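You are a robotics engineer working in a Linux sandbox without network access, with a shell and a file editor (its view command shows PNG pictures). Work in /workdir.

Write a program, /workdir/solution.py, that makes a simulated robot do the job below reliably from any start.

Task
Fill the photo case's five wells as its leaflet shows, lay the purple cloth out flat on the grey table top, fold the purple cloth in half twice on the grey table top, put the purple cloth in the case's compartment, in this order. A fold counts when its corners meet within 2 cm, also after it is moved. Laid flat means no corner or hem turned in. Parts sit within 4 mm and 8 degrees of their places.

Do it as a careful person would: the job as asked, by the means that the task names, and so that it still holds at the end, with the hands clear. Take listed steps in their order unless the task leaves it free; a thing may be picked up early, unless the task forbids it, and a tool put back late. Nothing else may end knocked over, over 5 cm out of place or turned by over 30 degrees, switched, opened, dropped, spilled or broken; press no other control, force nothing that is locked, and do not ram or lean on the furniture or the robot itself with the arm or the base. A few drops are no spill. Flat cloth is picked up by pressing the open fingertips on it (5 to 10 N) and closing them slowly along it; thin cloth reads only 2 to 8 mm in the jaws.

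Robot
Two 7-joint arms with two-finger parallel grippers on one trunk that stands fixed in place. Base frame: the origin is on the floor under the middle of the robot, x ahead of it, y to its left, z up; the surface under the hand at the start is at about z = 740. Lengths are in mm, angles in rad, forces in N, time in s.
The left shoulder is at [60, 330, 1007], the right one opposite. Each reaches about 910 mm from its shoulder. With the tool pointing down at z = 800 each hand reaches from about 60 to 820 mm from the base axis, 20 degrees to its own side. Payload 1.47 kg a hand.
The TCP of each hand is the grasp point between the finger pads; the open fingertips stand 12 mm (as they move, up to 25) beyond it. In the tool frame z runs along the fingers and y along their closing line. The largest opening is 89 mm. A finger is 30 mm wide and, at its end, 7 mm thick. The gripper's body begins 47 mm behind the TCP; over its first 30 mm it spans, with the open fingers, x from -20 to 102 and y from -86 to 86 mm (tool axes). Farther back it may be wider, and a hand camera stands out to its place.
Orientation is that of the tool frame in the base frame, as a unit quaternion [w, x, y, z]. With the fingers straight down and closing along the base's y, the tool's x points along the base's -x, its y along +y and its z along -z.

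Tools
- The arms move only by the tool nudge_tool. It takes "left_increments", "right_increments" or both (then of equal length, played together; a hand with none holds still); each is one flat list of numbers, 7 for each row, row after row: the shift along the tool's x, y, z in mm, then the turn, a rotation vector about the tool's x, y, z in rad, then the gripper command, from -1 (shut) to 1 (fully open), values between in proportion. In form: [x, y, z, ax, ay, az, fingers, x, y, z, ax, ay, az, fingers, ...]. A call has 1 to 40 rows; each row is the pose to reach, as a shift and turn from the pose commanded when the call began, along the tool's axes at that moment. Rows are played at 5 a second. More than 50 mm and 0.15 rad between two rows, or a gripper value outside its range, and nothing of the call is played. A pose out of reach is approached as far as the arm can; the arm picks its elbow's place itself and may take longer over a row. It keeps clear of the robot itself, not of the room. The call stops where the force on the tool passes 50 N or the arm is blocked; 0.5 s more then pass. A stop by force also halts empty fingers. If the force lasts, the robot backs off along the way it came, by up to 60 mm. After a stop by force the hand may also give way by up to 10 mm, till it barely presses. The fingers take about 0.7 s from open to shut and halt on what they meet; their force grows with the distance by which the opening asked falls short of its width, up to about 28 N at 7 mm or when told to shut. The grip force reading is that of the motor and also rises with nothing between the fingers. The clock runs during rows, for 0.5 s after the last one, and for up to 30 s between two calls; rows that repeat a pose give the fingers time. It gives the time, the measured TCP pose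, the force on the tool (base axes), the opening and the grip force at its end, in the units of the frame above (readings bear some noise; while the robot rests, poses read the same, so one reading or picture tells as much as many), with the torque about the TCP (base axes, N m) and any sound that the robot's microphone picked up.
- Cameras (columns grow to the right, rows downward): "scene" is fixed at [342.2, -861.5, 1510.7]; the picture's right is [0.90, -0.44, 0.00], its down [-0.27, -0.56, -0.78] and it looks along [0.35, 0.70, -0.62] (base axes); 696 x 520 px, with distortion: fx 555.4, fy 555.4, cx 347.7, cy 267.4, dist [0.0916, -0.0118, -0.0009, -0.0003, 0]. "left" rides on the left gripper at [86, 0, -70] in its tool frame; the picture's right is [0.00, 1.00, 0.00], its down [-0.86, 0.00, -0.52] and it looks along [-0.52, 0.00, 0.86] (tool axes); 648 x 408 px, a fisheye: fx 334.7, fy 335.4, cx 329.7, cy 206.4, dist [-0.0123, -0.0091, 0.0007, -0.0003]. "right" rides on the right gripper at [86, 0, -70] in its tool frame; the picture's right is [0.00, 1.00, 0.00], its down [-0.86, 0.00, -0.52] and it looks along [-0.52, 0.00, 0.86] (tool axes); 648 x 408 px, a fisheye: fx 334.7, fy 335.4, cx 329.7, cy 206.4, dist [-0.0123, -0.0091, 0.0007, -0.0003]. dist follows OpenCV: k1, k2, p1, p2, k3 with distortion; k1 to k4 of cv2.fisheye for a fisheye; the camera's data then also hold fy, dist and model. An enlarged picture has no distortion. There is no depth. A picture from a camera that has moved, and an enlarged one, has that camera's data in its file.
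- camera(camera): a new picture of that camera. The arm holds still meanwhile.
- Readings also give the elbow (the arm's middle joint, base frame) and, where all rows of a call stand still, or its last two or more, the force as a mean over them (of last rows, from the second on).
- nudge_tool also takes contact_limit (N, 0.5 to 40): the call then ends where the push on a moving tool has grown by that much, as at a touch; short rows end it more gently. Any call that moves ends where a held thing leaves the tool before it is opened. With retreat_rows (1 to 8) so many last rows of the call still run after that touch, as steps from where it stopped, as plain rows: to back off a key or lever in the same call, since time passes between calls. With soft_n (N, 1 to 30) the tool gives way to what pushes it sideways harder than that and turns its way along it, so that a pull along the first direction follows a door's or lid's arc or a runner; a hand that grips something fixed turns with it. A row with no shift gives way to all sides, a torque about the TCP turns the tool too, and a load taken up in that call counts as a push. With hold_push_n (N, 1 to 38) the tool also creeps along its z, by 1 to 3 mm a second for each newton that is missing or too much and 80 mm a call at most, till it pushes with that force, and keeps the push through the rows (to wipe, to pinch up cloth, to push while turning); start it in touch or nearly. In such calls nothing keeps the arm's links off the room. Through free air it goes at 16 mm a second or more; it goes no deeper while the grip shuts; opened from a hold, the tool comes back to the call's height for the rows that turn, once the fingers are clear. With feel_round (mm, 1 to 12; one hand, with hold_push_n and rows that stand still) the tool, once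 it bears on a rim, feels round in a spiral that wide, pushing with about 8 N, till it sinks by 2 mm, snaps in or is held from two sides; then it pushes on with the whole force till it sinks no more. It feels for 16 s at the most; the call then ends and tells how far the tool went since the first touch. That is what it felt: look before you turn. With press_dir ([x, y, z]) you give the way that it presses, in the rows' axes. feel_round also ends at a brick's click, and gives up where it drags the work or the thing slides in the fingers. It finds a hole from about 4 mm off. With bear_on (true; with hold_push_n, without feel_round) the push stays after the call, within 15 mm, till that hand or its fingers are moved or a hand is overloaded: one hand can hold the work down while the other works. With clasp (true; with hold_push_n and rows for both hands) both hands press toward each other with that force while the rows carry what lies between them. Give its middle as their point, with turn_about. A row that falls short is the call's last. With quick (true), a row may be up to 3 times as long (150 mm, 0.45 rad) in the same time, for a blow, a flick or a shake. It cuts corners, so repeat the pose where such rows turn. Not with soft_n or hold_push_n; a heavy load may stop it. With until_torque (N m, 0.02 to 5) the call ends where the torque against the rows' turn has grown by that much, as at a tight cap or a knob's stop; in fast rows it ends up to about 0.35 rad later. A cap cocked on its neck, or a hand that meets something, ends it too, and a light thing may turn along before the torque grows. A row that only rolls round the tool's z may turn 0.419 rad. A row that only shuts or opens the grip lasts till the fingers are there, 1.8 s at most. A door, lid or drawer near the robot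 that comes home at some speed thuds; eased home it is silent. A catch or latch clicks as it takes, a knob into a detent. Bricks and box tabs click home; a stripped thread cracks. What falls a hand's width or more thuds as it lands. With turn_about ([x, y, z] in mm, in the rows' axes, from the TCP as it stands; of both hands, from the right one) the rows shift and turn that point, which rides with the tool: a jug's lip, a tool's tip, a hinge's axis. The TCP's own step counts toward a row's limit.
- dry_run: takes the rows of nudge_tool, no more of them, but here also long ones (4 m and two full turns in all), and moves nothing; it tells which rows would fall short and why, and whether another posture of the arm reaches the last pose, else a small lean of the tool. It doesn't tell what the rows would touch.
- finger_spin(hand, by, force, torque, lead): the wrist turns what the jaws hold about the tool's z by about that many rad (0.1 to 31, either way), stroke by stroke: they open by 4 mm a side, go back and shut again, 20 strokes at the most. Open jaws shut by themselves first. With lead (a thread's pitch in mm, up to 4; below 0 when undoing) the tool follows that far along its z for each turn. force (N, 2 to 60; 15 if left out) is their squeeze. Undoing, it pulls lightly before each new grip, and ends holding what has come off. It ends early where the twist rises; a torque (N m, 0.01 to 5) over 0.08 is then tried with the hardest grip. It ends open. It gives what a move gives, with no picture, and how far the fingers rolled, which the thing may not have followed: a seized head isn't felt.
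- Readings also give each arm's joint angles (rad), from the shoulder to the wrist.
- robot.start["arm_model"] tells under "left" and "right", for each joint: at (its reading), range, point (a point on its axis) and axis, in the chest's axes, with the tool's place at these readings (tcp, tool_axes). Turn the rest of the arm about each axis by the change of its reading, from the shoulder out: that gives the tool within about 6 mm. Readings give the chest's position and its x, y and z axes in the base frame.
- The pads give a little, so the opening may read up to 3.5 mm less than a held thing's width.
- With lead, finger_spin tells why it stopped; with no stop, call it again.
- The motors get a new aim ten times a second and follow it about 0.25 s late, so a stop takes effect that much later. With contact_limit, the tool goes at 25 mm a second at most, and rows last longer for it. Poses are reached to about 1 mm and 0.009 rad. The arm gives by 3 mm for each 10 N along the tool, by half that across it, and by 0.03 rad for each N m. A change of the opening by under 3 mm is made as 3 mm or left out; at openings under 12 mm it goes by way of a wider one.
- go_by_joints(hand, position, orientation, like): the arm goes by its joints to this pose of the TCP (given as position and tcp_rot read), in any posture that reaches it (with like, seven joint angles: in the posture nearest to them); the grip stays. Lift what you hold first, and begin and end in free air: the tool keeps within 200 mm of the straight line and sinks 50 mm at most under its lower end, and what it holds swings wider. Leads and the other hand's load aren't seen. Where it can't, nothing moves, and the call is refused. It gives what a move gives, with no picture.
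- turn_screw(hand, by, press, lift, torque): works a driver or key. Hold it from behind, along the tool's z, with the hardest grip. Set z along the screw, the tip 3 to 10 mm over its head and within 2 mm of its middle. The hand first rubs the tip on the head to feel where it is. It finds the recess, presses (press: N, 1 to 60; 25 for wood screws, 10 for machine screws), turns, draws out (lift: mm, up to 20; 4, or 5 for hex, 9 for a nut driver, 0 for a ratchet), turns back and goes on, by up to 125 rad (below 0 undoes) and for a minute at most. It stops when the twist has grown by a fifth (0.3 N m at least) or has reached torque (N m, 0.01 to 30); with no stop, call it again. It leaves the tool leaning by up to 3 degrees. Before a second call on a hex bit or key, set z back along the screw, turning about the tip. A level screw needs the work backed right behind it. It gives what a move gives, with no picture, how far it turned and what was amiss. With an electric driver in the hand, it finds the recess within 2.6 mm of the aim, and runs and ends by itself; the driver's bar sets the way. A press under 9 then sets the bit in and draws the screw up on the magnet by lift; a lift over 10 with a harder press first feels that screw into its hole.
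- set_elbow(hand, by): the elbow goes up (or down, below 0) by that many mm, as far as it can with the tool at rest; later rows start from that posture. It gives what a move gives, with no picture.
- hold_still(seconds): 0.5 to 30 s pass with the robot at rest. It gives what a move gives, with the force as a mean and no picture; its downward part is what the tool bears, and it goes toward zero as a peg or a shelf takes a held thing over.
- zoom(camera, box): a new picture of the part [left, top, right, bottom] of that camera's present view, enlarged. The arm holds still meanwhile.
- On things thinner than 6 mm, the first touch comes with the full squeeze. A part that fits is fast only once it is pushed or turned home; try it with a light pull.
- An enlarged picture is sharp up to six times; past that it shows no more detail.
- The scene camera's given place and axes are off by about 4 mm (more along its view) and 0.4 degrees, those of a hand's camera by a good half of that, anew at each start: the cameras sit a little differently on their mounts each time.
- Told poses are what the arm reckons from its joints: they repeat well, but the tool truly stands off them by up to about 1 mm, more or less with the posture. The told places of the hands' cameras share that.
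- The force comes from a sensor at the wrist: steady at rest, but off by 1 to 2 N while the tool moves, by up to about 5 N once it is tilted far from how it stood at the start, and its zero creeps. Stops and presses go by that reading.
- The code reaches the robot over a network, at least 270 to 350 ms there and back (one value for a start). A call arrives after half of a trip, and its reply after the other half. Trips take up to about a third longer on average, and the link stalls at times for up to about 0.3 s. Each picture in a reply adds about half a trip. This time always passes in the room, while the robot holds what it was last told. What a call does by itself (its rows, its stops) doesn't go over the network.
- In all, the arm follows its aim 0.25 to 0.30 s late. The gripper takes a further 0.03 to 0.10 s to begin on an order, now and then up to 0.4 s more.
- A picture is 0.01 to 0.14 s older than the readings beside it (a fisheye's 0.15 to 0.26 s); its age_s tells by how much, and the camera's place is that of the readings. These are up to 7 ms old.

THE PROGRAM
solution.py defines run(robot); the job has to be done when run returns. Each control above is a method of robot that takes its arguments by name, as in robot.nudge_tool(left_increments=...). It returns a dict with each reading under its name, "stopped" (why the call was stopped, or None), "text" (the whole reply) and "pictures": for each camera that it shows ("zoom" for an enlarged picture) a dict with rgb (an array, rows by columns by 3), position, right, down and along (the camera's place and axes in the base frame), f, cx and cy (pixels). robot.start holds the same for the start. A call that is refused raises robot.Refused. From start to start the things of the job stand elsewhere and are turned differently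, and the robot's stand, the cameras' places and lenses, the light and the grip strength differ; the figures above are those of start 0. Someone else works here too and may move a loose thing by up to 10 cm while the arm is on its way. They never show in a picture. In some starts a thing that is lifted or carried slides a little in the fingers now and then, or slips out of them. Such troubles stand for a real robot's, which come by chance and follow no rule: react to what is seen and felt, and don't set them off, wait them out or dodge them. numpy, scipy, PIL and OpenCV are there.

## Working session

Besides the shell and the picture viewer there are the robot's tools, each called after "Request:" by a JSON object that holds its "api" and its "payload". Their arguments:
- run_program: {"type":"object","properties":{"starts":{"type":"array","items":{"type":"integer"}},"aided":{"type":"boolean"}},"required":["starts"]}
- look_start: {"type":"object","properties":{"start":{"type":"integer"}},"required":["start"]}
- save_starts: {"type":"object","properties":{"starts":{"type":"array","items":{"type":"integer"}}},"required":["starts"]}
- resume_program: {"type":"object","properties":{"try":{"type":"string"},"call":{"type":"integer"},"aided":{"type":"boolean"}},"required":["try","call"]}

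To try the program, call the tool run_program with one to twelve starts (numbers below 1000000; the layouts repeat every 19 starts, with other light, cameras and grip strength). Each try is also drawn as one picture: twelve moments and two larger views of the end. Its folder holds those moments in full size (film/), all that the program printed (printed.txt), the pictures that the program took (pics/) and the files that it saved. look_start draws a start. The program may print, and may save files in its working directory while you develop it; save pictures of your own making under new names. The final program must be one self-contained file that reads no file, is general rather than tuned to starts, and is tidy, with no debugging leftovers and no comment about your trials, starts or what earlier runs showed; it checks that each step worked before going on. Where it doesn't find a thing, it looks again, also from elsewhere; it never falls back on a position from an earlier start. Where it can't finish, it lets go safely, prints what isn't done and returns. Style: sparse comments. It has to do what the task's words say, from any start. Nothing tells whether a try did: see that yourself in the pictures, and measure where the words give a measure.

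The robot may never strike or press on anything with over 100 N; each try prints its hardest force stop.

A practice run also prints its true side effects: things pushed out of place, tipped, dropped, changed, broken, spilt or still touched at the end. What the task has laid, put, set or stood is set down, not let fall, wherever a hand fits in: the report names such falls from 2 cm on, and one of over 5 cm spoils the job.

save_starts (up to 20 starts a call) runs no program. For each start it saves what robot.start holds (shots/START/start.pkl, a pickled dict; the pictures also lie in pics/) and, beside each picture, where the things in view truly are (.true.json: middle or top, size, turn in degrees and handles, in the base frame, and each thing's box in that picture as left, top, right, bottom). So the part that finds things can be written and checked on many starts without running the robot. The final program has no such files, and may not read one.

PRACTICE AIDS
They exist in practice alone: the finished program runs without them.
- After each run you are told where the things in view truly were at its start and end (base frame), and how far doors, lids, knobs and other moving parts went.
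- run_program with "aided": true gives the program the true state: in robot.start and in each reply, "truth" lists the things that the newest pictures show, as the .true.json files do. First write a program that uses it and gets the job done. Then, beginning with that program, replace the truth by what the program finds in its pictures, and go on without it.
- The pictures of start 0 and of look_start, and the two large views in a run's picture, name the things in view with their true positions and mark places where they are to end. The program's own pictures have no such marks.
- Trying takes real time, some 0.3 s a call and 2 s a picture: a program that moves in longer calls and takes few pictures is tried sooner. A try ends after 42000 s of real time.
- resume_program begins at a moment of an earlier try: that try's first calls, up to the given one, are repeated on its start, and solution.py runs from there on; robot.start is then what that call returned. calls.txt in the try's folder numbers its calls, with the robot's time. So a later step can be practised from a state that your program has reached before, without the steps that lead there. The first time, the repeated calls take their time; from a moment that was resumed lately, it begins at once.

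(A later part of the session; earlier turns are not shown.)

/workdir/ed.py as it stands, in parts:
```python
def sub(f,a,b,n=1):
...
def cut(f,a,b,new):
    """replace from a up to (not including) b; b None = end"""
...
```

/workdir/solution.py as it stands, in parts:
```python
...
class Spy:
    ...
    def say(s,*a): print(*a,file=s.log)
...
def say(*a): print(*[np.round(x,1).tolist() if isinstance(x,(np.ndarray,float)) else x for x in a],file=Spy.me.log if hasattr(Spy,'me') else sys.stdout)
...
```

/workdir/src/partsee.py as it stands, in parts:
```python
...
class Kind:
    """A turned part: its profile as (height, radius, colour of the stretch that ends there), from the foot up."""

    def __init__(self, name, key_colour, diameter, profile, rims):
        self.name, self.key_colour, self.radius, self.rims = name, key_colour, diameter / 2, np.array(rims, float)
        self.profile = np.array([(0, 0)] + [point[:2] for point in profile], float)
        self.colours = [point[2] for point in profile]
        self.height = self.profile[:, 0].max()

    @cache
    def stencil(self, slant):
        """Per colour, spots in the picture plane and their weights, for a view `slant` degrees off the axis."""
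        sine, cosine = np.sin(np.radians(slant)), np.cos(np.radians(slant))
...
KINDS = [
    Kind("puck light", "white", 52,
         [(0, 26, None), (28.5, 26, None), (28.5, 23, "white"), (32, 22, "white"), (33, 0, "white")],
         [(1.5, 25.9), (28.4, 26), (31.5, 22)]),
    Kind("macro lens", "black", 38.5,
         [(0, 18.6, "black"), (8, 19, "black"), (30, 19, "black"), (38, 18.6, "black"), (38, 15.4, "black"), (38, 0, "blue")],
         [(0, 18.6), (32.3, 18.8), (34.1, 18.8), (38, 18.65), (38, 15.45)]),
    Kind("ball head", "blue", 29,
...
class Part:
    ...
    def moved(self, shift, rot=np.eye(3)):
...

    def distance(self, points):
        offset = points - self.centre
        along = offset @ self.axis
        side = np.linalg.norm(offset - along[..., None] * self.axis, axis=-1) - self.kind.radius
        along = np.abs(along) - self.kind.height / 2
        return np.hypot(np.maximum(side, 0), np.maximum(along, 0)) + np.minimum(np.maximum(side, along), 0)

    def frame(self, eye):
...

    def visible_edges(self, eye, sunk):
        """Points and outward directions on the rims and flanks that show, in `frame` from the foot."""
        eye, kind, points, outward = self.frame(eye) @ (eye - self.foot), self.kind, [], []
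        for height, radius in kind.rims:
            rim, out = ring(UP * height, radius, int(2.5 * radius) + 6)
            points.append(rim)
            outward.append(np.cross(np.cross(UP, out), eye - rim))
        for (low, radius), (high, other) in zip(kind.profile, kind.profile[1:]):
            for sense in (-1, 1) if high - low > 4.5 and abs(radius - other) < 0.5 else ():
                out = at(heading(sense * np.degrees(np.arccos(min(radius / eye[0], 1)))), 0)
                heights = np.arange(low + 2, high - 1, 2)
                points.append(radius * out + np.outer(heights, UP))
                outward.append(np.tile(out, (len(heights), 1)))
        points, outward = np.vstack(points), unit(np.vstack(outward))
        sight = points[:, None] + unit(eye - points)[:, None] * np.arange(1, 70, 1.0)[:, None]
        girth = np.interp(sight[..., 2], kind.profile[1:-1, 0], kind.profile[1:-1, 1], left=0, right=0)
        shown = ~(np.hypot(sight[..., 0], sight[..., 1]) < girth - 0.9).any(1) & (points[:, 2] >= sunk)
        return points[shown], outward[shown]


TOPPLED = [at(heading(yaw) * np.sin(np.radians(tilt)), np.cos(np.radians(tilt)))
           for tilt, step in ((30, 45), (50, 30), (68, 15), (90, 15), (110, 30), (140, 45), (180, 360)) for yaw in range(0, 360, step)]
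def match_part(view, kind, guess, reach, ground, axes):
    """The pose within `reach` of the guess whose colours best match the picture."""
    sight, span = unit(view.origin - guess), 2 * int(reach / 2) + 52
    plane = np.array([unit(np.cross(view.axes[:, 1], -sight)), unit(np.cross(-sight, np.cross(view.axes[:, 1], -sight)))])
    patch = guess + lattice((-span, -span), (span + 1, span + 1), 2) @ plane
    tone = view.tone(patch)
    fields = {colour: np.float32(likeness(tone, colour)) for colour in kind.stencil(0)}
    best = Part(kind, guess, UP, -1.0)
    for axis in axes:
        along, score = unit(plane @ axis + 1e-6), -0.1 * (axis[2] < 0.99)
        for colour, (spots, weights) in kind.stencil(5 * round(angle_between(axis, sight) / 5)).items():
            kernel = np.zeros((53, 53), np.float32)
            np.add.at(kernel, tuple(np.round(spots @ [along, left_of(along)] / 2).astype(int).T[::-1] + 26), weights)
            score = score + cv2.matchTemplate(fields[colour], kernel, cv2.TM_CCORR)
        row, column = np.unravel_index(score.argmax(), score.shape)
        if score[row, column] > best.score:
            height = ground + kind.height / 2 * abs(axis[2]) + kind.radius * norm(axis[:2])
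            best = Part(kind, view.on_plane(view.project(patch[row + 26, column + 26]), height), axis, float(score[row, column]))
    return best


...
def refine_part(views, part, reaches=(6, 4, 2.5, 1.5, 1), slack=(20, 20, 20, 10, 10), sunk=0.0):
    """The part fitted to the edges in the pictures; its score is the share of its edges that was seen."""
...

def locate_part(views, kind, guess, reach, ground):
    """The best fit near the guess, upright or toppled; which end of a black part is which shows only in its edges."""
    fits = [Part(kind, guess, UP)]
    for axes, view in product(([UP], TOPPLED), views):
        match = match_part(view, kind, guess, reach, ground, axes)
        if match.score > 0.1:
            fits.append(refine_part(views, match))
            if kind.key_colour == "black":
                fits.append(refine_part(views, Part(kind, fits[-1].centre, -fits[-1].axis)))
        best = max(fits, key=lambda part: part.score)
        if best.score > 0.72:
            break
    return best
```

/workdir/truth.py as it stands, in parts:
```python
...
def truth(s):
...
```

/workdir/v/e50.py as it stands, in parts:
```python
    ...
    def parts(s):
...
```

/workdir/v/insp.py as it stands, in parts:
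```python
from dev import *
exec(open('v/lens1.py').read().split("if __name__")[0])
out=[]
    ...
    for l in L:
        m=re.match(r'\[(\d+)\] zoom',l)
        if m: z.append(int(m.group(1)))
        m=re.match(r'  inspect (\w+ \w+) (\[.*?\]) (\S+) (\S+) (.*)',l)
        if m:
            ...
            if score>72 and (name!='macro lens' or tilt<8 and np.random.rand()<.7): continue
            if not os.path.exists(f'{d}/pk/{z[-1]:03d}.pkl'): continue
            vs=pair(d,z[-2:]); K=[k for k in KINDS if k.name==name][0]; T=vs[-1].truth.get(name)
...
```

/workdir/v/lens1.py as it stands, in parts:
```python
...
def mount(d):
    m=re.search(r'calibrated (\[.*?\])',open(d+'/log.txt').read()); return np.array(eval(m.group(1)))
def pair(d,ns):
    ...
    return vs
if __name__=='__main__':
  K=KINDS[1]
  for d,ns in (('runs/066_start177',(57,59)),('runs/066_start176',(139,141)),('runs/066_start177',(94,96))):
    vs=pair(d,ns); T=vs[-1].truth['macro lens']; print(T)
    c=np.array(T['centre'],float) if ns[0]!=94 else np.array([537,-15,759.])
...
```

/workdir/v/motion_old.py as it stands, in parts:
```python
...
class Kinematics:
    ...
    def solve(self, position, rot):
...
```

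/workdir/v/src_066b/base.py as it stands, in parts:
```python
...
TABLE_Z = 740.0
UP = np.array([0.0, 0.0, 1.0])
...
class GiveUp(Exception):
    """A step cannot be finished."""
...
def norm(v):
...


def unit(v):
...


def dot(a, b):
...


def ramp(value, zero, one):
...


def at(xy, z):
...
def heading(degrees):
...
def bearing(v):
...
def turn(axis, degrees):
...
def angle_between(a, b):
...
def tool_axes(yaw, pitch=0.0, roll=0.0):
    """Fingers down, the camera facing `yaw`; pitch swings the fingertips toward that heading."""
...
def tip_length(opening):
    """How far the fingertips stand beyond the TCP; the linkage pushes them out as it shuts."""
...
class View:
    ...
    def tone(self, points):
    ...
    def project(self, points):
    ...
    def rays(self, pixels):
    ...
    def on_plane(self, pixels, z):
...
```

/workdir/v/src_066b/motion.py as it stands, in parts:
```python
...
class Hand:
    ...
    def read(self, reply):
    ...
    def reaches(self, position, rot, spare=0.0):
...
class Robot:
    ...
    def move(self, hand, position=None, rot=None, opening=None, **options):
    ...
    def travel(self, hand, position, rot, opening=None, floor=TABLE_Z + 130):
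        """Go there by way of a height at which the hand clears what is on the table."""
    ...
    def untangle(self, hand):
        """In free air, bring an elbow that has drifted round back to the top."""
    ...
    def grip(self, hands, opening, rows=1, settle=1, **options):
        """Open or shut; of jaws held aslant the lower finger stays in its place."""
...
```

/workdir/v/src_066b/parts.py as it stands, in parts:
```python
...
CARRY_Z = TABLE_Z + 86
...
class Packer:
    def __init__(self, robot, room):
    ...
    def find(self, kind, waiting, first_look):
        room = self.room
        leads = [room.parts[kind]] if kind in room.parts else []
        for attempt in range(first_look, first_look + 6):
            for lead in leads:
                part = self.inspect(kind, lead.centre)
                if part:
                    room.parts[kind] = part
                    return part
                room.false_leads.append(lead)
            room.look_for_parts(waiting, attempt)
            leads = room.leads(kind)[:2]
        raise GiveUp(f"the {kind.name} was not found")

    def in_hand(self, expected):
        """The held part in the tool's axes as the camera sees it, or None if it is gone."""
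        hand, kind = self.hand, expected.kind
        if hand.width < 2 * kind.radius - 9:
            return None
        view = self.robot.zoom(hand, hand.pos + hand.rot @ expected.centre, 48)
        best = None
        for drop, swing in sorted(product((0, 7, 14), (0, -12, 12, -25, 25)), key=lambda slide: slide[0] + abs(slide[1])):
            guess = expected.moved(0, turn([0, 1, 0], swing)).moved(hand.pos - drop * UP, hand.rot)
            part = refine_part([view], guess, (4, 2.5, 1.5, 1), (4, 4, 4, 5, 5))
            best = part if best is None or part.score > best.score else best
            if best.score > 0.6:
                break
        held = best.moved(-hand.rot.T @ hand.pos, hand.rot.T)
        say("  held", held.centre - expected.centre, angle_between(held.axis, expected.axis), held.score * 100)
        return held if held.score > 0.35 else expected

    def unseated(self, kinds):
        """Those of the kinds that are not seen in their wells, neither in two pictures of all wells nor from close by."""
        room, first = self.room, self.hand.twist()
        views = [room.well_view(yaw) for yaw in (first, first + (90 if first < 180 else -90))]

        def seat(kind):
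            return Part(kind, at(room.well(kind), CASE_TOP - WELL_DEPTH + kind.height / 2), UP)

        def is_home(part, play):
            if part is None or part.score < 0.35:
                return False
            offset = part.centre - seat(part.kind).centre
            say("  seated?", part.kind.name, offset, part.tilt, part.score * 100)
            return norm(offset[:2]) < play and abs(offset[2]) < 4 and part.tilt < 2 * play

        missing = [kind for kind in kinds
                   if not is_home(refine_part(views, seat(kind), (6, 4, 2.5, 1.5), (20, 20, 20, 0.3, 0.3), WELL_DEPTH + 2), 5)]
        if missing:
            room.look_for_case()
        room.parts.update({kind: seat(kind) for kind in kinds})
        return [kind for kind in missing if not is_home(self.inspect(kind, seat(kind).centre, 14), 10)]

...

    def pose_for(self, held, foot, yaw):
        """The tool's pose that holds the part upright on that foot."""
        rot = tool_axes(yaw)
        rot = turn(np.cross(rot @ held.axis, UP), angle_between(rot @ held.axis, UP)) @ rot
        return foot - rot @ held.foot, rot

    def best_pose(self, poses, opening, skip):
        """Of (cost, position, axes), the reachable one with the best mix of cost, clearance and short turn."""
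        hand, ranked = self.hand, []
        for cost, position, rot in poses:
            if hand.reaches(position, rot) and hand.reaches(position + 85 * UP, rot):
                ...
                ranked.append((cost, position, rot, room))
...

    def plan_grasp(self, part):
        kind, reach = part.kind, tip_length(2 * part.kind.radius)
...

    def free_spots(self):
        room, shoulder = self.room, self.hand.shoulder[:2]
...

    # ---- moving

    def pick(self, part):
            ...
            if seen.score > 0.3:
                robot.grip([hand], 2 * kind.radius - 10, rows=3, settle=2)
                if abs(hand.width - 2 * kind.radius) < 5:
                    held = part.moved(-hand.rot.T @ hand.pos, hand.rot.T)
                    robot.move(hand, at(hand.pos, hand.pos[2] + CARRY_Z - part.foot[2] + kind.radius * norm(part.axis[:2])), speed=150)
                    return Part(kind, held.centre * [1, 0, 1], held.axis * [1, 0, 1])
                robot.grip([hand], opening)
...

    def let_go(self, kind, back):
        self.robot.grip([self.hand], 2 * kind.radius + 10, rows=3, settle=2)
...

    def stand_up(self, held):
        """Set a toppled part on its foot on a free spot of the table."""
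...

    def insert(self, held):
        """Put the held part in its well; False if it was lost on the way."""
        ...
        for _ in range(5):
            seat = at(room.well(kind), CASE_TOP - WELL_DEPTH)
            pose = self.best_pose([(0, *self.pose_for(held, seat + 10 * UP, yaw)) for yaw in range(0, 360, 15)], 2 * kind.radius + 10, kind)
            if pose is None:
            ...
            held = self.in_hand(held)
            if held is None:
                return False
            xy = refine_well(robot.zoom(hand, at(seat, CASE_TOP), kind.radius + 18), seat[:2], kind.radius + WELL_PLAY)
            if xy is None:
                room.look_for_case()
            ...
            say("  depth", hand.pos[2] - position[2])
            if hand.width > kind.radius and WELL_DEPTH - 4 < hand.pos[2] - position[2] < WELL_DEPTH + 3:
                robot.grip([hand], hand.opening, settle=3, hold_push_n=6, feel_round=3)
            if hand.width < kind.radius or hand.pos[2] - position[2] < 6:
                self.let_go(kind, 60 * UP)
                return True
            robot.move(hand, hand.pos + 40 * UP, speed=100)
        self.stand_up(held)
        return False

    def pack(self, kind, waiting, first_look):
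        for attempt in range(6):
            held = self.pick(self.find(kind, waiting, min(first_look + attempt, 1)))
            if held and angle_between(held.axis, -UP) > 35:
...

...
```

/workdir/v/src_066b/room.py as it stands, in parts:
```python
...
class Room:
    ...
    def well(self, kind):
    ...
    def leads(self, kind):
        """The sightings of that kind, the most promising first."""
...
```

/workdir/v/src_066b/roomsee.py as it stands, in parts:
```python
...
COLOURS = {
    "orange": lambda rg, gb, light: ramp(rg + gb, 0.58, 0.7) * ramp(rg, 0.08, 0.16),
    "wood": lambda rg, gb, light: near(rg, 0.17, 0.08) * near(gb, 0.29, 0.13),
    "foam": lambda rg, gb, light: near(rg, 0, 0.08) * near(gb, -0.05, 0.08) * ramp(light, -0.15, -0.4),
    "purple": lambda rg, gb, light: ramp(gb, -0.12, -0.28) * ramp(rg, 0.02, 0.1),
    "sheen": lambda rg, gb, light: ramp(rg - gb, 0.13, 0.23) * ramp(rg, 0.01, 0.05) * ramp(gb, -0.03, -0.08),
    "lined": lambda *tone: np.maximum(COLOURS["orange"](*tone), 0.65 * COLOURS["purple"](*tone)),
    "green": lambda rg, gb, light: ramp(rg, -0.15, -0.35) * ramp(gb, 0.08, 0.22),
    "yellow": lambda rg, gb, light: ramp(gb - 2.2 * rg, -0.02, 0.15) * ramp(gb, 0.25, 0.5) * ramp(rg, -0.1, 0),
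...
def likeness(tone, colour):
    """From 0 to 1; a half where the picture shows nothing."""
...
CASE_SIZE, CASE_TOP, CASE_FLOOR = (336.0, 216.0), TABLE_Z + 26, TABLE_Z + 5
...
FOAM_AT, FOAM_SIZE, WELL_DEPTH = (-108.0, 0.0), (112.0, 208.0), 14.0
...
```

```bash
cd /workdir; cat > v/insp2.py <<'E'
from dev import *
exec(open('v/lens1.py').read().split("if __name__")[0])
COLOURS['red']=lambda rg,gb,light: ramp(rg-gb,0.1,0.3)
KINDS[1]=Kind("macro lens", "black", 38.5,
         [(0, 18.6, "black"), (8, 19, "black"), (32.3, 19, "black"), (34.1,19,"red"),(38, 18.6, "black"), (38, 15.4, "black"), (38, 0, "blue")],
         KINDS[1].rims)
def hues(p,views):
    R={}
    for v in views:
        F=p.frame(v.origin); out=heading(np.arange(0,360,15))
        for a,b,c in zip(p.kind.profile,p.kind.profile[1:],p.kind.colours):
            if not c: continue
            h,r=(a+b)/2; d=unit(b-a); pts=p.foot+at(r*out,h)@F; n=at(d[0]*out,-d[1])@F
            w=np.maximum(dot(n,unit(v.origin-pts)),0)*norm(b-a)*r/10
            s=R.setdefault(c,np.zeros(2)); s+=[(w*likeness(v.tone(pts),c)).sum(),w.sum()]
    return ' '.join(f'{c}:{100*s[0]/(s[1]+1e-9):.0f}/{s[1]:.0f}' for c,s in R.items())
def locate(views, kind, guess, reach, ground):
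    best = Part(kind, guess, UP)
    for axes, view in product(([UP], TOPPLED), views):
        match = match_part(view, kind, guess, reach, ground, axes)
        if match.score > 0.1:
            best = max(best, refine_part(views, match), key=lambda part: part.score)
        if best.score > 0.72:
            return best
    for axis in [UP] + TOPPLED if best.score > 0.25 else []:
        best = max(best, refine_part(views, Part(kind, best.centre, axis)), key=lambda part: part.score)
    return best
for d in sorted(glob.glob(sys.argv[1])):
    if not os.path.exists(d+'/log.txt'): continue
    L=open(d+'/log.txt').read().split('\n'); z=[]
    if not any('calibrated' in l for l in L): continue
    for l in L:
        m=re.match(r'\[(\d+)\] zoom',l)
        if m: z.append(int(m.group(1)))
        m=re.match(r'  inspect (\w+ \w+) (\[.*?\]) (\S+) (\S+) (.*)',l)
        if m:
            name,c,tilt,score=m.group(1),np.array(eval(m.group(2))),float(m.group(3)),float(m.group(4))
            if score>72 and tilt<8 and np.random.rand()<.9: continue
            if not os.path.exists(f'{d}/pk/{z[-1]:03d}.pkl'): continue
            vs=pair(d,z[-2:]); K=[k for k in KINDS if k.name==name][0]; T=vs[-1].truth.get(name)
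            P=[np.eye(3)-np.outer(r,r) for r in (v.rays(v.size/2) for v in vs)]; A=sum(P); b=sum(p@v.origin for p,v in zip(P,vs)); g=np.linalg.solve(A,b)
            t=time.time(); p=locate(vs,K,g,30,740 if g[2]<763 else 749 if g[2]<775 else 766)
            e=norm(p.centre-T['centre']) if T else -1
            if p.score>.42: print('T' if e<8 else 'F',name.split()[-1],d[5:].replace('start',''),z[-1],'old',round(tilt),round(score),'new',round(p.tilt),round(p.score*100),'z',round(p.centre[2]),'err',round(e),T and T.get('tilt'),hues(p,vs),flush=True)
E
(timeout 570 ./py v/insp2.py 'runs/0[56]*' > v/i1.txt 2>&1 &) ; timeout 570 ./py v/insp2.py 'runs/04*' > v/i2.txt 2>&1; sleep 5; pgrep -f insp2; sort v/i1.txt v/i2.txt | cut -c1-110
```

```text
F head 047_71 61 old 3 34 new 137 46 z 797 err 103 0 blue:0/566 black:100/339
F lens 041_58 53 old 116 39 new 62 47 z 778 err 797 90 black:99/970 red:0/48 blue:0/26
F lens 041_58 59 old 4 30 new 162 54 z 775 err 803 90 black:99/922 red:4/6 blue:0/0
F lens 041_58 65 old 6 39 new 24 58 z 755 err 783 90 black:99/362 red:7/6 blue:0/553
F lens 041_58 71 old 7 41 new 167 56 z 770 err 799 90 black:100/915 red:0/5 blue:0/0
F lens 041_58 77 old 73 40 new 140 44 z 772 err 808 90 black:92/1154 red:1/27 blue:0/0
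F lens 041_58 85 old 104 32 new 157 57 z 755 err 785 90 black:100/905 red:0/4 blue:0/0
F lens 041_60 53 old 12 27 new 160 54 z 762 err 209 0 black:100/904 red:0/4 blue:0/0
F lens 041_60 59 old 17 24 new 154 50 z 766 err 212 0 black:100/934 red:0/6 blue:0/0
F lens 041_60 65 old 104 22 new 160 56 z 763 err 212 0 black:100/902 red:0/4 blue:0/0
F lens 041_60 71 old 9 23 new 154 56 z 764 err 211 0 black:100/923 red:0/5 blue:0/0
F lens 041_66 52 old 8 25 new 152 49 z 767 err 191 0 black:94/913 red:0/5 blue:0/0
F lens 041_66 59 old 11 25 new 153 50 z 768 err 190 0 black:87/911 red:0/5 blue:0/0
F lens 041_66 65 old 13 23 new 153 50 z 768 err 193 0 black:91/914 red:0/5 blue:0/0
F lens 041_66 71 old 6 23 new 158 45 z 755 err 188 0 black:92/971 red:0/9 blue:0/0
F lens 041_66 77 old 10 24 new 152 48 z 764 err 192 0 black:97/909 red:0/4 blue:0/0
F lens 041_66 83 old 11 24 new 147 44 z 765 err 190 0 black:97/919 red:0/5 blue:0/0
F lens 041_67 139 old 79 38 new 90 42 z 734 err 443 0 black:96/1009 red:0/48 blue:0/0
F lens 041_67 145 old 85 37 new 141 44 z 738 err 296 0 black:84/1122 red:37/22 blue:0/0
F lens 047_70 142 old 103 58 new 104 44 z 768 err 299 0 black:100/963 red:0/48 blue:0/0
F lens 047_70 175 old 114 22 new 130 46 z 771 err 224 0 black:97/954 red:0/48 blue:0/0
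F lens 047_70 72 old 89 32 new 130 45 z 775 err 251 0 black:94/950 red:0/48 blue:0/2
F lens 047_70 78 old 103 53 new 103 44 z 759 err 292 0 black:96/967 red:0/49 blue:0/0
F lens 047_72 93 old 11 21 new 23 44 z 746 err 69 0 black:52/387 red:0/7 blue:0/545
F lens 066_176 101 old 68 43 new 68 44 z 774 err 214 90 black:67/958 red:0/46 blue:0/100
F lens 066_176 107 old 88 46 new 26 48 z 766 err 430 90 black:93/674 red:0/25 blue:0/442
F lens 066_176 121 old 15 34 new 153 62 z 769 err 135 90 black:100/932 red:0/6 blue:0/0
F lens 066_176 161 old 3 41 new 91 51 z 743 err 440 90 black:99/1028 red:0/47 blue:0/2
F lens 066_176 175 old 14 36 new 154 65 z 768 err 134 90 black:100/926 red:0/5 blue:0/0
F lens 066_176 195 old 11 26 new 165 43 z 750 err 196 90 black:83/931 red:0/6 blue:0/0
F lens 066_176 53 old 120 33 new 21 56 z 757 err 131 90 black:86/424 red:0/9 blue:0/533
F lens 066_176 63 old 3 46 new 80 53 z 762 err 429 90 black:100/989 red:0/47 blue:0/0
F lens 066_176 67 old 8 29 new 98 48 z 763 err 212 90 black:80/971 red:0/49 blue:0/1
F lens 066_176 77 old 12 30 new 153 61 z 767 err 134 90 black:100/929 red:0/6 blue:0/0
F lens 066_177 59 old 113 60 new 124 44 z 791 err 30 63 black:65/1167 red:95/30 blue:0/0
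F lens 066_177 78 old 4 48 new 178 69 z 758 err 77 175 black:99/1021 red:57/12 blue:0/0
F lens 066_177 86 old 12 42 new 156 52 z 773 err 231 175 black:89/949 red:0/8 blue:0/0
F lens 066_177 96 old 3 55 new 178 67 z 758 err 77 175 black:79/1003 red:34/11 blue:0/0
T head 041_60 97 old 0 88 new 0 88 z 776 err 2 0 blue:85/458 black:40/324
T head 041_61 66 old 0 83 new 0 83 z 777 err 1 0 blue:37/343 black:34/352
T head 041_63 162 old 33 24 new 0 69 z 780 err 1 0 blue:81/359 black:20/351
T head 041_63 197 old 9 35 new 0 71 z 780 err 1 0 blue:81/356 black:22/351
T head 041_63 204 old 4 56 new 4 57 z 780 err 3 0 blue:72/322 black:93/355
T head 041_63 88 old 5 52 new 0 67 z 780 err 2 0 blue:81/358 black:15/351
T head 041_65 62 old 57 83 new 57 82 z 768 err 2 58 blue:96/609 black:75/223
T head 041_67 190 old 3 59 new 3 59 z 780 err 1 0 blue:73/315 black:67/356
T head 041_68 182 old 0 68 new 0 68 z 781 err 1 0 blue:69/343 black:79/353
T head 041_68 211 old 1 68 new 1 68 z 781 err 1 0 blue:71/341 black:85/353
T head 041_68 239 old 4 54 new 4 56 z 781 err 1 0 blue:66/328 black:79/354
T head 047_69 107 old 91 74 new 91 73 z 754 err 1 90 blue:96/696 black:95/155
T head 047_69 60 old 92 79 new 92 79 z 754 err 1 90 blue:97/711 black:83/200
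T head 047_69 71 old 92 83 new 92 82 z 754 err 1 90 blue:97/713 black:80/190
T head 047_69 80 old 92 81 new 92 79 z 754 err 1 90 blue:97/714 black:81/193
T head 047_80 120 old 1 68 new 1 70 z 779 err 1 0 blue:70/335 black:100/352
T head 053_102 148 old 4 59 new 4 60 z 780 err 1 0 blue:67/308 black:100/354
T head 053_88 60 old 92 75 new 91 74 z 755 err 1 90 blue:96/712 black:82/201
T head 053_88 80 old 89 78 new 92 86 z 754 err 1 90 blue:98/757 black:100/246
T head 053_91 62 old 36 32 new 23 52 z 777 err 7 0 blue:8/284 black:96/347
T head 053_93 60 old 0 0 new 24 46 z 776 err 8 0 blue:4/334 black:76/333
T head 053_95 90 old 4 54 new 1 61 z 778 err 2 0 blue:71/342 black:84/352
T head 066_179 61 old 57 80 new 59 72 z 765 err 1 58 blue:96/644 black:87/187
T head 066_180 74 old 0 85 new 0 85 z 776 err 1 0 blue:37/337 black:100/352
T head 066_181 79 old 0 82 new 0 80 z 777 err 1 0 blue:37/342 black:69/352
T head 066_182 66 old 0 83 new 0 82 z 777 err 1 0 blue:37/340 black:66/351
T head 066_183 105 old 90 84 new 91 83 z 754 err 1 90 blue:100/715 black:99/175
T head 066_183 60 old 92 85 new 92 85 z 754 err 0 90 blue:97/713 black:86/202
T head 066_183 79 old 90 55 new 91 94 z 755 err 1 90 blue:99/765 black:100/258
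T head 066_185 95 old 4 54 new 4 55 z 780 err 2 0 blue:75/325 black:89/353
T lens 041_60 77 old 2 69 new 0 76 z 768 err 2 0 black:81/639 red:83/23 blue:90/460
T lens 041_67 170 old 23 62 new 7 65 z 772 err 2 0 black:73/411 red:78/9 blue:82/543
T lens 047_69 191 old 6 65 new 6 67 z 772 err 1 0 black:77/422 red:68/9 blue:82/538
T lens 047_70 200 old 8 66 new 8 66 z 772 err 2 0 black:87/411 red:64/9 blue:84/543
T lens 047_70 62 old 9 66 new 4 64 z 772 err 2 0 black:80/436 red:93/10 blue:87/534
T lens 047_72 63 old 10 70 new 10 66 z 772 err 4 0 black:71/403 red:78/8 blue:92/542
T lens 047_74 40 old 4 57 new 1 87 z 768 err 1 0 black:83/666 red:89/24 blue:100/452
T lens 047_75 40 old 0 94 new 0 79 z 769 err 1 0 black:80/488 red:76/13 blue:79/517
T lens 047_75 88 old 6 59 new 7 63 z 772 err 4 0 black:79/418 red:91/9 blue:83/538
T lens 047_80 116 old 4 67 new 6 69 z 771 err 1 0 black:81/422 red:91/9 blue:83/538
T lens 047_80 175 old 1 72 new 6 66 z 771 err 1 0 black:84/427 red:90/10 blue:82/537
T lens 047_80 63 old 6 67 new 6 68 z 771 err 1 0 black:78/419 red:85/9 blue:83/538
T lens 047_83 64 old 6 62 new 6 64 z 772 err 3 0 black:86/424 red:89/9 blue:80/537
T lens 053_100 53 old 3 58 new 1 83 z 769 err 2 0 black:88/669 red:92/25 blue:100/452
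T lens 053_102 97 old 1 78 new 1 69 z 771 err 1 0 black:84/480 red:69/13 blue:82/521
T lens 053_89 92 old 4 69 new 4 70 z 771 err 2 0 black:68/440 red:88/10 blue:83/533
T lens 053_90 53 old 4 60 new 1 87 z 769 err 2 0 black:82/665 red:92/24 blue:100/455
T lens 053_95 40 old 0 87 new 0 72 z 768 err 1 0 black:78/496 red:53/14 blue:79/518
T lens 053_98 83 old 4 66 new 1 69 z 772 err 2 0 black:83/487 red:95/13 blue:89/522
T lens 066_176 127 old 89 79 new 90 81 z 760 err 2 90 black:84/1041 red:98/46 blue:0/0
T lens 066_176 141 old 88 78 new 88 80 z 759 err 0 90 black:91/1060 red:91/44 blue:0/0
T lens 066_176 181 old 102 45 new 90 79 z 760 err 1 90 black:80/1039 red:98/46 blue:0/0
T lens 066_176 83 old 96 55 new 90 78 z 760 err 2 90 black:87/1033 red:98/46 blue:0/0
T lens 066_177 353 old 93 28 new 176 54 z 771 err 1 180 black:100/983 red:0/9 blue:0/0
T lens 066_181 101 old 5 66 new 5 69 z 772 err 3 0 black:73/415 red:93/9 blue:86/539
T lens 066_181 153 old 4 62 new 6 70 z 773 err 3 0 black:75/410 red:79/9 blue:86/540
T lens 066_181 75 old 5 67 new 7 69 z 772 err 3 0 black:72/406 red:84/8 blue:85/541
T lens 066_183 362 old 1 68 new 2 66 z 772 err 1 0 black:87/481 red:89/13 blue:82/522
T lens 066_184 89 old 20 56 new 6 68 z 771 err 1 0 black:80/433 red:91/10 blue:81/536
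T lens 066_185 53 old 0 88 new 0 77 z 769 err 1 0 black:75/620 red:73/22 blue:80/471
T light 041_67 119 old 4 64 new 175 65 z 766 err 2 0 white:0/0
T light 041_68 156 old 1 80 new 1 79 z 769 err 2 0 white:81/1474
T light 047_71 21 old 0 74 new 0 75 z 765 err 2 0 white:72/1465
T light 047_81 21 old 0 84 new 0 83 z 765 err 1 0 white:82/1468
T light 053_88 121 old 5 56 new 179 78 z 766 err 3 0 white:0/0
T light 053_89 20 old 14 43 new 179 90 z 762 err 3 0 white:0/0
T light 053_90 33 old 1 79 new 1 79 z 766 err 2 0 white:82/1485
T light 053_93 20 old 0 65 new 180 85 z 763 err 3 0 white:0/0
T light 066_182 20 old 0 82 new 0 81 z 765 err 1 0 white:95/1460
T light 066_183 20 old 0 82 new 0 82 z 765 err 1 0 white:90/1465
T light 066_185 21 old 1 70 new 179 82 z 763 err 2 0 white:0/0
T pot 041_57 81 old 0 80 new 0 81 z 768 err 1 0 cream:58/174 green:97/669
T pot 041_60 117 old 89 74 new 89 74 z 757 err 2 89 cream:91/638 green:80/269
T pot 041_67 210 old 8 68 new 1 74 z 771 err 2 0 cream:7/158 green:96/674
T pot 041_68 265 old 9 66 new 28 69 z 773 err 6 0 cream:18/92 green:100/670
T pot 047_74 87 old 90 74 new 90 74 z 758 err 2 89 cream:73/607 green:85/302
T pot 053_91 88 old 0 88 new 0 87 z 766 err 2 0 cream:57/178 green:98/669
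T pot 053_92 91 old 0 85 new 0 85 z 767 err 1 0 cream:60/175 green:93/669
T pot 053_93 86 old 90 73 new 90 72 z 757 err 2 89 cream:70/607 green:82/299
T pot 053_98 87 old 90 77 new 90 79 z 757 err 2 89 cream:98/641 green:82/264
T pot 066_178 81 old 0 88 new 0 88 z 766 err 1 0 cream:94/196 green:91/666
T pot 066_179 98 old 0 91 new 0 90 z 767 err 1 0 cream:66/175 green:98/669
T spray 041_59 112 old 66 80 new 67 80 z 761 err 1 67 yellow:96/615 white:79/209
T spray 041_61 106 old 89 86 new 89 87 z 751 err 1 90 yellow:97/700 white:82/190
T spray 041_61 115 old 88 84 new 88 85 z 751 err 2 90 yellow:96/704 white:89/187
T spray 041_61 124 old 88 84 new 88 83 z 750 err 2 90 yellow:97/704 white:86/187
T spray 041_61 133 old 88 84 new 88 83 z 750 err 2 90 yellow:97/705 white:87/187
T spray 041_61 142 old 88 82 new 88 82 z 750 err 2 90 yellow:96/708 white:89/187
T spray 041_61 151 old 88 84 new 88 84 z 751 err 2 90 yellow:97/704 white:87/187
T spray 041_65 120 old 65 82 new 65 82 z 762 err 1 66 yellow:96/665 white:79/198
T spray 041_68 111 old 86 83 new 86 84 z 753 err 2 90 yellow:96/708 white:83/185
T spray 047_70 266 old 63 82 new 63 78 z 763 err 0 64 yellow:95/699 white:77/190
T spray 047_74 124 old 0 95 new 0 94 z 780 err 1 0 yellow:92/320 white:64/186
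T spray 047_80 124 old 87 82 new 87 84 z 752 err 2 90 yellow:94/717 white:85/173
T spray 047_80 135 old 89 78 new 89 79 z 750 err 1 90 yellow:96/701 white:86/193
T spray 047_83 138 old 0 87 new 0 89 z 798 err 2 0 yellow:93/333 white:77/189
T spray 047_85 101 old 87 78 new 87 77 z 750 err 2 90 yellow:96/705 white:54/183
T spray 047_85 111 old 87 79 new 87 80 z 750 err 1 90 yellow:95/714 white:70/176
T spray 047_85 120 old 86 85 new 87 85 z 750 err 1 90 yellow:95/713 white:70/177
T spray 047_85 130 old 87 81 new 87 82 z 750 err 1 90 yellow:95/713 white:67/177
T spray 053_87 100 old 88 83 new 87 81 z 750 err 2 90 yellow:97/707 white:80/187
T spray 053_87 119 old 88 85 new 88 86 z 750 err 2 90 yellow:95/722 white:89/160
T spray 053_89 144 old 64 81 new 64 80 z 762 err 1 65 yellow:96/707 white:61/188
T spray 053_98 126 old 0 94 new 0 94 z 780 err 1 0 yellow:92/323 white:74/186
T spray 066_179 118 old 65 83 new 65 83 z 762 err 2 66 yellow:97/695 white:73/192
T spray 066_179 135 old 0 91 new 0 91 z 771 err 1 0 yellow:88/323 white:61/187
T spray 066_180 114 old 88 82 new 88 82 z 751 err 2 90 yellow:94/718 white:14/168
T spray 066_180 124 old 87 86 new 87 87 z 751 err 1 90 yellow:96/711 white:35/177
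T spray 066_180 133 old 87 76 new 87 77 z 750 err 2 90 yellow:97/712 white:23/176
T spray 066_180 143 old 87 86 new 86 86 z 750 err 1 90 yellow:96/711 white:35/177
T spray 066_182 106 old 88 85 new 88 84 z 750 err 2 90 yellow:95/720 white:76/171
T spray 066_183 167 old 0 94 new 0 94 z 780 err 0 0 yellow:92/323 white:72/186
T spray 066_184 113 old 64 84 new 64 83 z 763 err 2 65 yellow:96/594 white:76/211
T spray 066_187 101 old 0 88 new 0 88 z 780 err 2 0 yellow:90/332 white:32/188
```

```bash
cd /workdir; cat > v/p80.py <<'E'
from ed import *
sub('roomsee','''    "green":''','''    "red": lambda rg, gb, light: ramp(rg - gb, 0.1, 0.3),
    "green":''')
sub('partsee','''    def __init__(self, name, key_colour, diameter, profile, rims):
        self.name, self.key_colour, self.radius, self.rims = name, key_colour, diameter / 2, np.array(rims, float)
''','''    def __init__(self, name, key_colour, diameter, profile, rims, badge=None):
        self.name, self.key_colour, self.badge = name, key_colour, badge or key_colour
        self.radius, self.rims = diameter / 2, np.array(rims, float)
''')
sub('partsee','''        self.height = self.profile[:, 0].max()
''','''        self.height = self.profile[:, 0].max()

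    def resting_height(self, axis):
        return self.height / 2 * abs(axis[2]) + self.radius * norm(axis[:2])
''')
sub('partsee','''(8, 19, "black"), (30, 19, "black"), (38, 18.6, "black"), (38, 15.4, "black"), (38, 0, "blue")],''','''(8, 19, "black"), (32.3, 19, "black"), (34.1, 19, "red"), (38, 18.6, "black"),
          (38, 15.4, "black"), (38, 0, "blue")],''')
sub('partsee','(38, 18.65), (38, 15.45)])','(38, 18.65), (38, 15.45)], badge="red")')
sub('partsee','''    def distance(self, points):''','''    def girth(self, closing=(0, 1, 0)):
        """The width between fingers that close along that line."""
        return self.kind.height if abs(self.axis @ closing) > 0.7 else 2 * self.kind.radius

    def distance(self, points):''')
sub('partsee','''    def visible_edges(''','''    def shows_badge(self, views):
        """Whether the pictures have the kind's telling colour where this pose puts it."""
        kind, around, shown, facing = self.kind, heading(np.arange(0, 360, 15)), 0.0, 0.0
        for view, (start, end, colour) in product(views, zip(kind.profile, kind.profile[1:], kind.colours)):
            if colour == kind.badge:
                frame, (height, radius), (rise, flare) = self.frame(view.origin), (start + end) / 2, end - start
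                points = self.foot + at(radius * around, height) @ frame
                weights = radius * np.maximum(dot(at(rise * around, -flare) @ frame, unit(view.origin - points)), 0)
                shown, facing = shown + weights @ likeness(view.tone(points), colour), facing + weights.sum()
        return shown > 0.2 * facing

    def visible_edges(''')
sub('partsee','''            height = ground + kind.height / 2 * abs(axis[2]) + kind.radius * norm(axis[:2])
            best = Part(kind, view.on_plane(view.project(patch[row + 26, column + 26]), height), axis, float(score[row, column]))''','''            centre = view.on_plane(view.project(patch[row + 26, column + 26]), ground + kind.resting_height(axis))
            best = Part(kind, centre, axis, float(score[row, column]))''')
cut('partsee','def locate_part',None,'''def locate_part(views, kind, guess, reach, ground):
    """The best fit near the guess: upright, toppled as its colours suggest, or else any way up in those places."""
    def fits():
        places = []
        for axes, view in product(([UP], TOPPLED), views):
            match = match_part(view, kind, guess, reach, ground, axes)
            if match.score > 0.1:
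                fit = refine_part(views, match)
                if fit.score > 0.22 and all(norm(fit.centre - place) > 5 for place in places):
                    places.append(fit.centre)
                yield fit
        for axis, place in product([UP] + TOPPLED[::2], places):
            yield refine_part(views, Part(kind, place, axis))

    best = Part(kind, guess, UP)
    for fit in fits():
        if fit.score > best.score and fit.shows_badge(views):
            best = fit
        if best.score > 0.72:
            break
    return best
''')
sub('parts','room.leads(kind)[:2]','room.leads(kind)[:3]')
sub('parts','''        if hand.width < 2 * kind.radius - 9:
            return None
        view''','''        if not self.holds(expected):
            return None
        view''')
sub('parts','''        hand, kind = self.hand, expected.kind
''','''        hand = self.hand
''')
sub('parts','''    def in_hand(''','''    def holds(self, held):
        return self.hand.width > held.girth() - 9

    def seated(self, kind):
        return Part(kind, at(self.room.well(kind), CASE_TOP - WELL_DEPTH + kind.height / 2), UP)

    def in_hand(''')
sub('parts','''        def seat(kind):
            return Part(kind, at(room.well(kind), CASE_TOP - WELL_DEPTH + kind.height / 2), UP)

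''','')
sub('parts','seat(part.kind)','self.seated(part.kind)')
sub('parts','''        missing = [kind for kind in kinds
                   if not is_home(refine_part(views, seat(kind), (6, 4, 2.5, 1.5), (20, 20, 20, 0.3, 0.3), WELL_DEPTH + 2), 5)]''','''        fits = [refine_part(views, self.seated(kind), (6, 4, 2.5, 1.5), (20, 20, 20, 0.3, 0.3), WELL_DEPTH + 2) for kind in kinds]
        missing = [fit.kind for fit in fits if not is_home(fit, 5)]''')
sub('parts',' seat(kind)',' self.seated(kind)',0)
cut('parts','    def pose_for','    def best_pose','''    def pose_for(self, held, base, yaw, tilt=0):
        """The tool's pose in which the part rests on that point, upright or tilted by so many degrees."""
        rot = tool_axes(yaw)
        rot = turn(np.cross(rot @ held.axis, UP), angle_between(rot @ held.axis, UP) - tilt) @ rot
        return base + UP * held.kind.resting_height(rot @ held.axis) - rot @ held.centre, rot

''')
cut('parts','    def plan_grasp','    def free_spots','''    def grips_across(self, part):
        """Poses with their costs; a toppled part is best taken so that it can be stood up in one go."""
        reach, seat = tip_length(2 * part.kind.radius), self.seated(part.kind).foot
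        if part.tilt < 12:
            for pitch in (0, -15, -30):
                rots = [tool_axes(yaw, pitch) for yaw in range(0, 360, 15)]
                tips = part.foot + part.axis * (WELL_DEPTH + 3 - pitch / 4)
                if any(self.hand.reaches(tips - part.foot + seat - reach * rot[:, 2], rot, 0.01) for rot in rots):
                    yield from [(-pitch / 2, tips - reach * rot[:, 2], rot) for rot in rots]
            return
        yaws = range(0, 360, 30) if part.tilt > 168 else [bearing(-part.axis)]
        heights = (8, 14, 21) if part.tilt > 125 else (21, 26, 31)
        for yaw, pitch, height, depth in product(yaws, (44, 33, 22, 11, 0, -11), heights, (0, 3, 6, 9)):
            rot, slant = tool_axes(yaw, pitch), part.tilt - pitch
            cost = np.interp(slant, (45, 69, 80, 150, 160), (0, 8, 35, 35, 55)) + abs(height - part.kind.height / 2) / 3 - 2.2 * depth
            yield cost, part.foot + height * part.axis + (depth - reach) * rot[:, 2], rot

    def grips_endwise(self, part):
        for side, pitch, depth in product((90, -90) if abs(part.tilt - 90) < 12 else (), (0, -20, 20), (0, 4, 8)):
            rot = tool_axes(bearing(part.axis) + side, pitch)
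            yield 35 + abs(pitch) / 5 - 2.2 * depth, part.centre + (depth - tip_length(part.kind.height)) * rot[:, 2], rot

    def plan_grasp(self, part):
        plans = []
        for (grips, girth), margin in product(((self.grips_across, 2 * part.kind.radius), (self.grips_endwise, part.kind.height)), (18, 9)):
            best = self.best_pose(grips(part), girth + margin, part.kind)
            if best:
                plans.append((*best, girth + margin))
                if best[3] > 2.5:
                    break
        return min(plans, key=lambda plan: plan[0])[1:] if plans else None

''')
sub('parts','''    # ---- moving
''','''    def resting_places(self, held):
        """Free points of the table with a yaw and a tilt: the part's foot down if the grip allows, else its side or its head."""
        for tilt, spot in product((0, 90, 180), at(self.free_spots()[:40], TABLE_Z)):
            poses = [self.pose_for(held, spot + 6 * UP, yaw, tilt) for yaw in range(0, 360, 20)]
            awkward = [tilt == 90 and not self.hand.reaches(spot + 20 * UP, tool_axes(bearing(-rot @ held.axis), 40)) for _, rot in poses]
            pose = self.best_pose([(30 * cost, *pose) for cost, pose in zip(awkward, poses)], held.girth() + 10, held.kind)
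            if pose and pose[3] > 4:
                yield spot, bearing(pose[2][:, 1]) - 90, tilt

    # ---- moving
''')
sub('parts','''                robot.grip([hand], 2 * kind.radius - 10, rows=3, settle=2)
                if abs(hand.width - 2 * kind.radius) < 5:
                    held = part.moved(-hand.rot.T @ hand.pos, hand.rot.T)
                    robot.move(hand, at(hand.pos, hand.pos[2] + CARRY_Z - part.foot[2] + kind.radius * norm(part.axis[:2])), speed=150)
                    return Part(kind, held.centre * [1, 0, 1], held.axis * [1, 0, 1])''','''                robot.grip([hand], part.girth(rot[:, 1]) - 10, rows=3, settle=2)
                held = part.moved(-hand.rot.T @ hand.pos, hand.rot.T)
                if abs(hand.width - held.girth()) < 5:
                    robot.move(hand, hand.pos + UP * (CARRY_Z - part.centre[2] + kind.resting_height(part.axis)), speed=150)
                    return Part(kind, held.centre * [1, 0, 1], held.axis * [1, round(abs(held.axis[1])), 1])''')
cut('parts','    def let_go','    def insert','''    def let_go(self, held, back):
        self.robot.grip([self.hand], held.girth() + 10, rows=3, settle=2)
        self.robot.move(self.hand, self.hand.pos + back, speed=120, settle=0)

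    def set_down(self, held):
        """Put the part on the table, from where it can be gripped better."""
        robot, hand = self.robot, self.hand
        for spot, yaw, tilt in islice(self.resting_places(held), 4):
            position, rot = self.pose_for(held, spot, yaw, tilt)
            say("  stand at", spot, yaw, tilt, angle_between(rot[:, 2], -UP))
            robot.travel(hand, position + 116 * UP, rot, floor=TABLE_Z + 170)
            robot.untangle(hand)
            robot.move(hand, position + 46 * UP, rot, speed=25, contact_limit=8)
            held = self.in_hand(held)
            if held is None:
                return
            position, rot = self.pose_for(held, spot, yaw, tilt)
            if robot.move(hand, position + 20 * UP, rot):
                robot.move(hand, position - 6 * UP, speed=15, contact_limit=2.5)
            if norm(hand.pos - position) < 12:
                self.room.parts[held.kind] = held.moved(position, rot)
                self.let_go(held, 25 * UP - 60 * hand.rot[:, 2])
                robot.move(hand, hand.pos + 120 * UP, settle=0)
                return
        raise GiveUp(f"there is no room to set the {held.kind.name} down")

''')
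sub('parts','''            if held is None:
                return False
''','''            if held is None:
                room.parts[kind] = self.seated(kind)
                return False
''')
sub('parts','            seat = at(room.well(kind), CASE_TOP - WELL_DEPTH)\n','            seat = self.seated(kind).foot\n')
sub('parts','if hand.width > kind.radius and','if self.holds(held) and')
sub('parts','if hand.width < kind.radius or','if not self.holds(held) or')
sub('parts','self.let_go(kind, 60','self.let_go(held, 60')
sub('parts','self.stand_up(','self.set_down(',0)
sub('parts','for attempt in range(6):\n            held','for attempt in range(8):\n            held')
E
./py v/p80.py; sed -i 's/^KINDS\[1\]=.*/if 0: x=(0,/; s/p=locate(vs/p=locate_part(vs/' v/insp2.py; sed -n 1,12p v/insp2.py; grep -n "self.seated\|seat" src/parts.py
(timeout 570 ./py v/insp2.py 'runs/0[56]*' > v/i1.txt 2>&1 &) ; timeout 570 ./py v/insp2.py 'runs/04*' > v/i2.txt 2>&1; sleep 5; pgrep -f insp2; sort v/i1.txt v/i2.txt | awk '$1=="F" || $10<68 || ($9-$15)^2>64' | cut -c1-110
```

```text
from dev import *
exec(open('v/lens1.py').read().split("if __name__")[0])
COLOURS['red']=lambda rg,gb,light: ramp(rg-gb,0.1,0.3)
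if 0: x=(0,
         [(0, 18.6, "black"), (8, 19, "black"), (32.3, 19, "black"), (34.1,19,"red"),(38, 18.6, "black"), (38, 15.4, "black"), (38, 0, "blue")],
         KINDS[1].rims)
def hues(p,views):
    R={}
    for v in views:
        F=p.frame(v.origin); out=heading(np.arange(0,360,15))
        for a,b,c in zip(p.kind.profile,p.kind.profile[1:],p.kind.colours):
            if not c: continue
44:    def seated(self, kind):
64:    def unseated(self, kinds):
72:            offset = part.centre - self.seated(part.kind).centre
73:            say("  seated?", part.kind.name, offset, part.tilt, part.score * 100)
76:        fits = [refine_part(views, self.seated(kind), (6, 4, 2.5, 1.5), (20, 20, 20, 0.3, 0.3), WELL_DEPTH + 2) for kind in kinds]
80:        room.parts.update({kind: self.seated(kind) for kind in kinds})
81:        return [kind for kind in missing if not is_home(self.inspect(kind, self.seated(kind).centre, 14), 10)]
103:        reach, seat = tip_length(2 * part.kind.radius), self.seated(part.kind).foot
108:                if any(self.hand.reaches(tips - part.foot + seat - reach * rot[:, 2], rot, 0.01) for rot in rots):
210:            seat = self.seated(kind).foot
211:            pose = self.best_pose([(0, *self.pose_for(held, seat + 10 * UP, yaw)) for yaw in range(0, 360, 15)], 2 * kind.radius + 10, kind)
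215:            position, rot = self.pose_for(held, at(seat[:2] + (kind.radius - 4) * heading(yaw), CARRY_Z), yaw)
219:                room.parts[kind] = self.seated(kind)
221:            xy = refine_well(robot.zoom(hand, at(seat, CASE_TOP), kind.radius + 18), seat[:2], kind.radius + WELL_PLAY)
225:            say("  well", xy - seat[:2])
227:            position, rot = self.pose_for(held, at(xy, seat[2]), yaw)
255:            waiting = self.unseated([other for other in KINDS if other not in later]) + later
F head 066_183 79 old 90 55 new 173 43 z 753 err 16 90 blue:91/661 black:76/339
F lens 066_177 78 old 4 48 new 178 68 z 758 err 77 175 black:99/1022 red:63/12 blue:0/0
F lens 066_177 96 old 3 55 new 178 66 z 758 err 77 175 black:79/1002 red:34/11 blue:0/0
F light 053_89 40 old 20 22 new 163 43 z 769 err 214 0 white:71/16
T head 041_63 204 old 4 56 new 4 57 z 780 err 3 0 blue:72/322 black:93/355
T head 041_67 190 old 3 59 new 3 59 z 780 err 1 0 blue:73/315 black:67/356
T head 041_68 239 old 4 54 new 4 56 z 781 err 1 0 blue:66/328 black:79/354
T head 053_102 148 old 4 59 new 4 59 z 780 err 1 0 blue:66/307 black:100/354
T head 053_95 90 old 4 54 new 2 56 z 778 err 2 0 blue:69/337 black:84/352
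T head 066_185 95 old 4 54 new 4 55 z 780 err 2 0 blue:75/325 black:89/353
T lens 047_70 200 old 8 66 new 8 66 z 772 err 2 0 black:87/411 red:64/9 blue:84/543
T lens 047_70 62 old 9 66 new 4 64 z 772 err 2 0 black:80/436 red:93/10 blue:87/534
T lens 047_72 63 old 10 70 new 10 66 z 772 err 4 0 black:71/403 red:78/8 blue:92/542
T lens 047_75 88 old 6 59 new 7 64 z 772 err 4 0 black:80/420 red:87/9 blue:83/538
T lens 047_80 175 old 1 72 new 6 66 z 771 err 1 0 black:84/427 red:90/10 blue:82/537
T lens 047_83 64 old 6 62 new 6 65 z 772 err 3 0 black:86/426 red:89/10 blue:80/537
T lens 066_181 41 old 3 76 new 9 63 z 771 err 4 0 black:70/445 red:37/11 blue:78/530
T light 041_67 119 old 4 64 new 5 64 z 770 err 2 0 white:87/1500
T light 053_88 121 old 5 56 new 4 57 z 769 err 2 0 white:63/1485
T light 053_93 20 old 0 65 new 0 65 z 765 err 2 0 white:98/1460
T pot 041_68 265 old 9 66 new 28 68 z 773 err 6 0 cream:18/92 green:100/670
```

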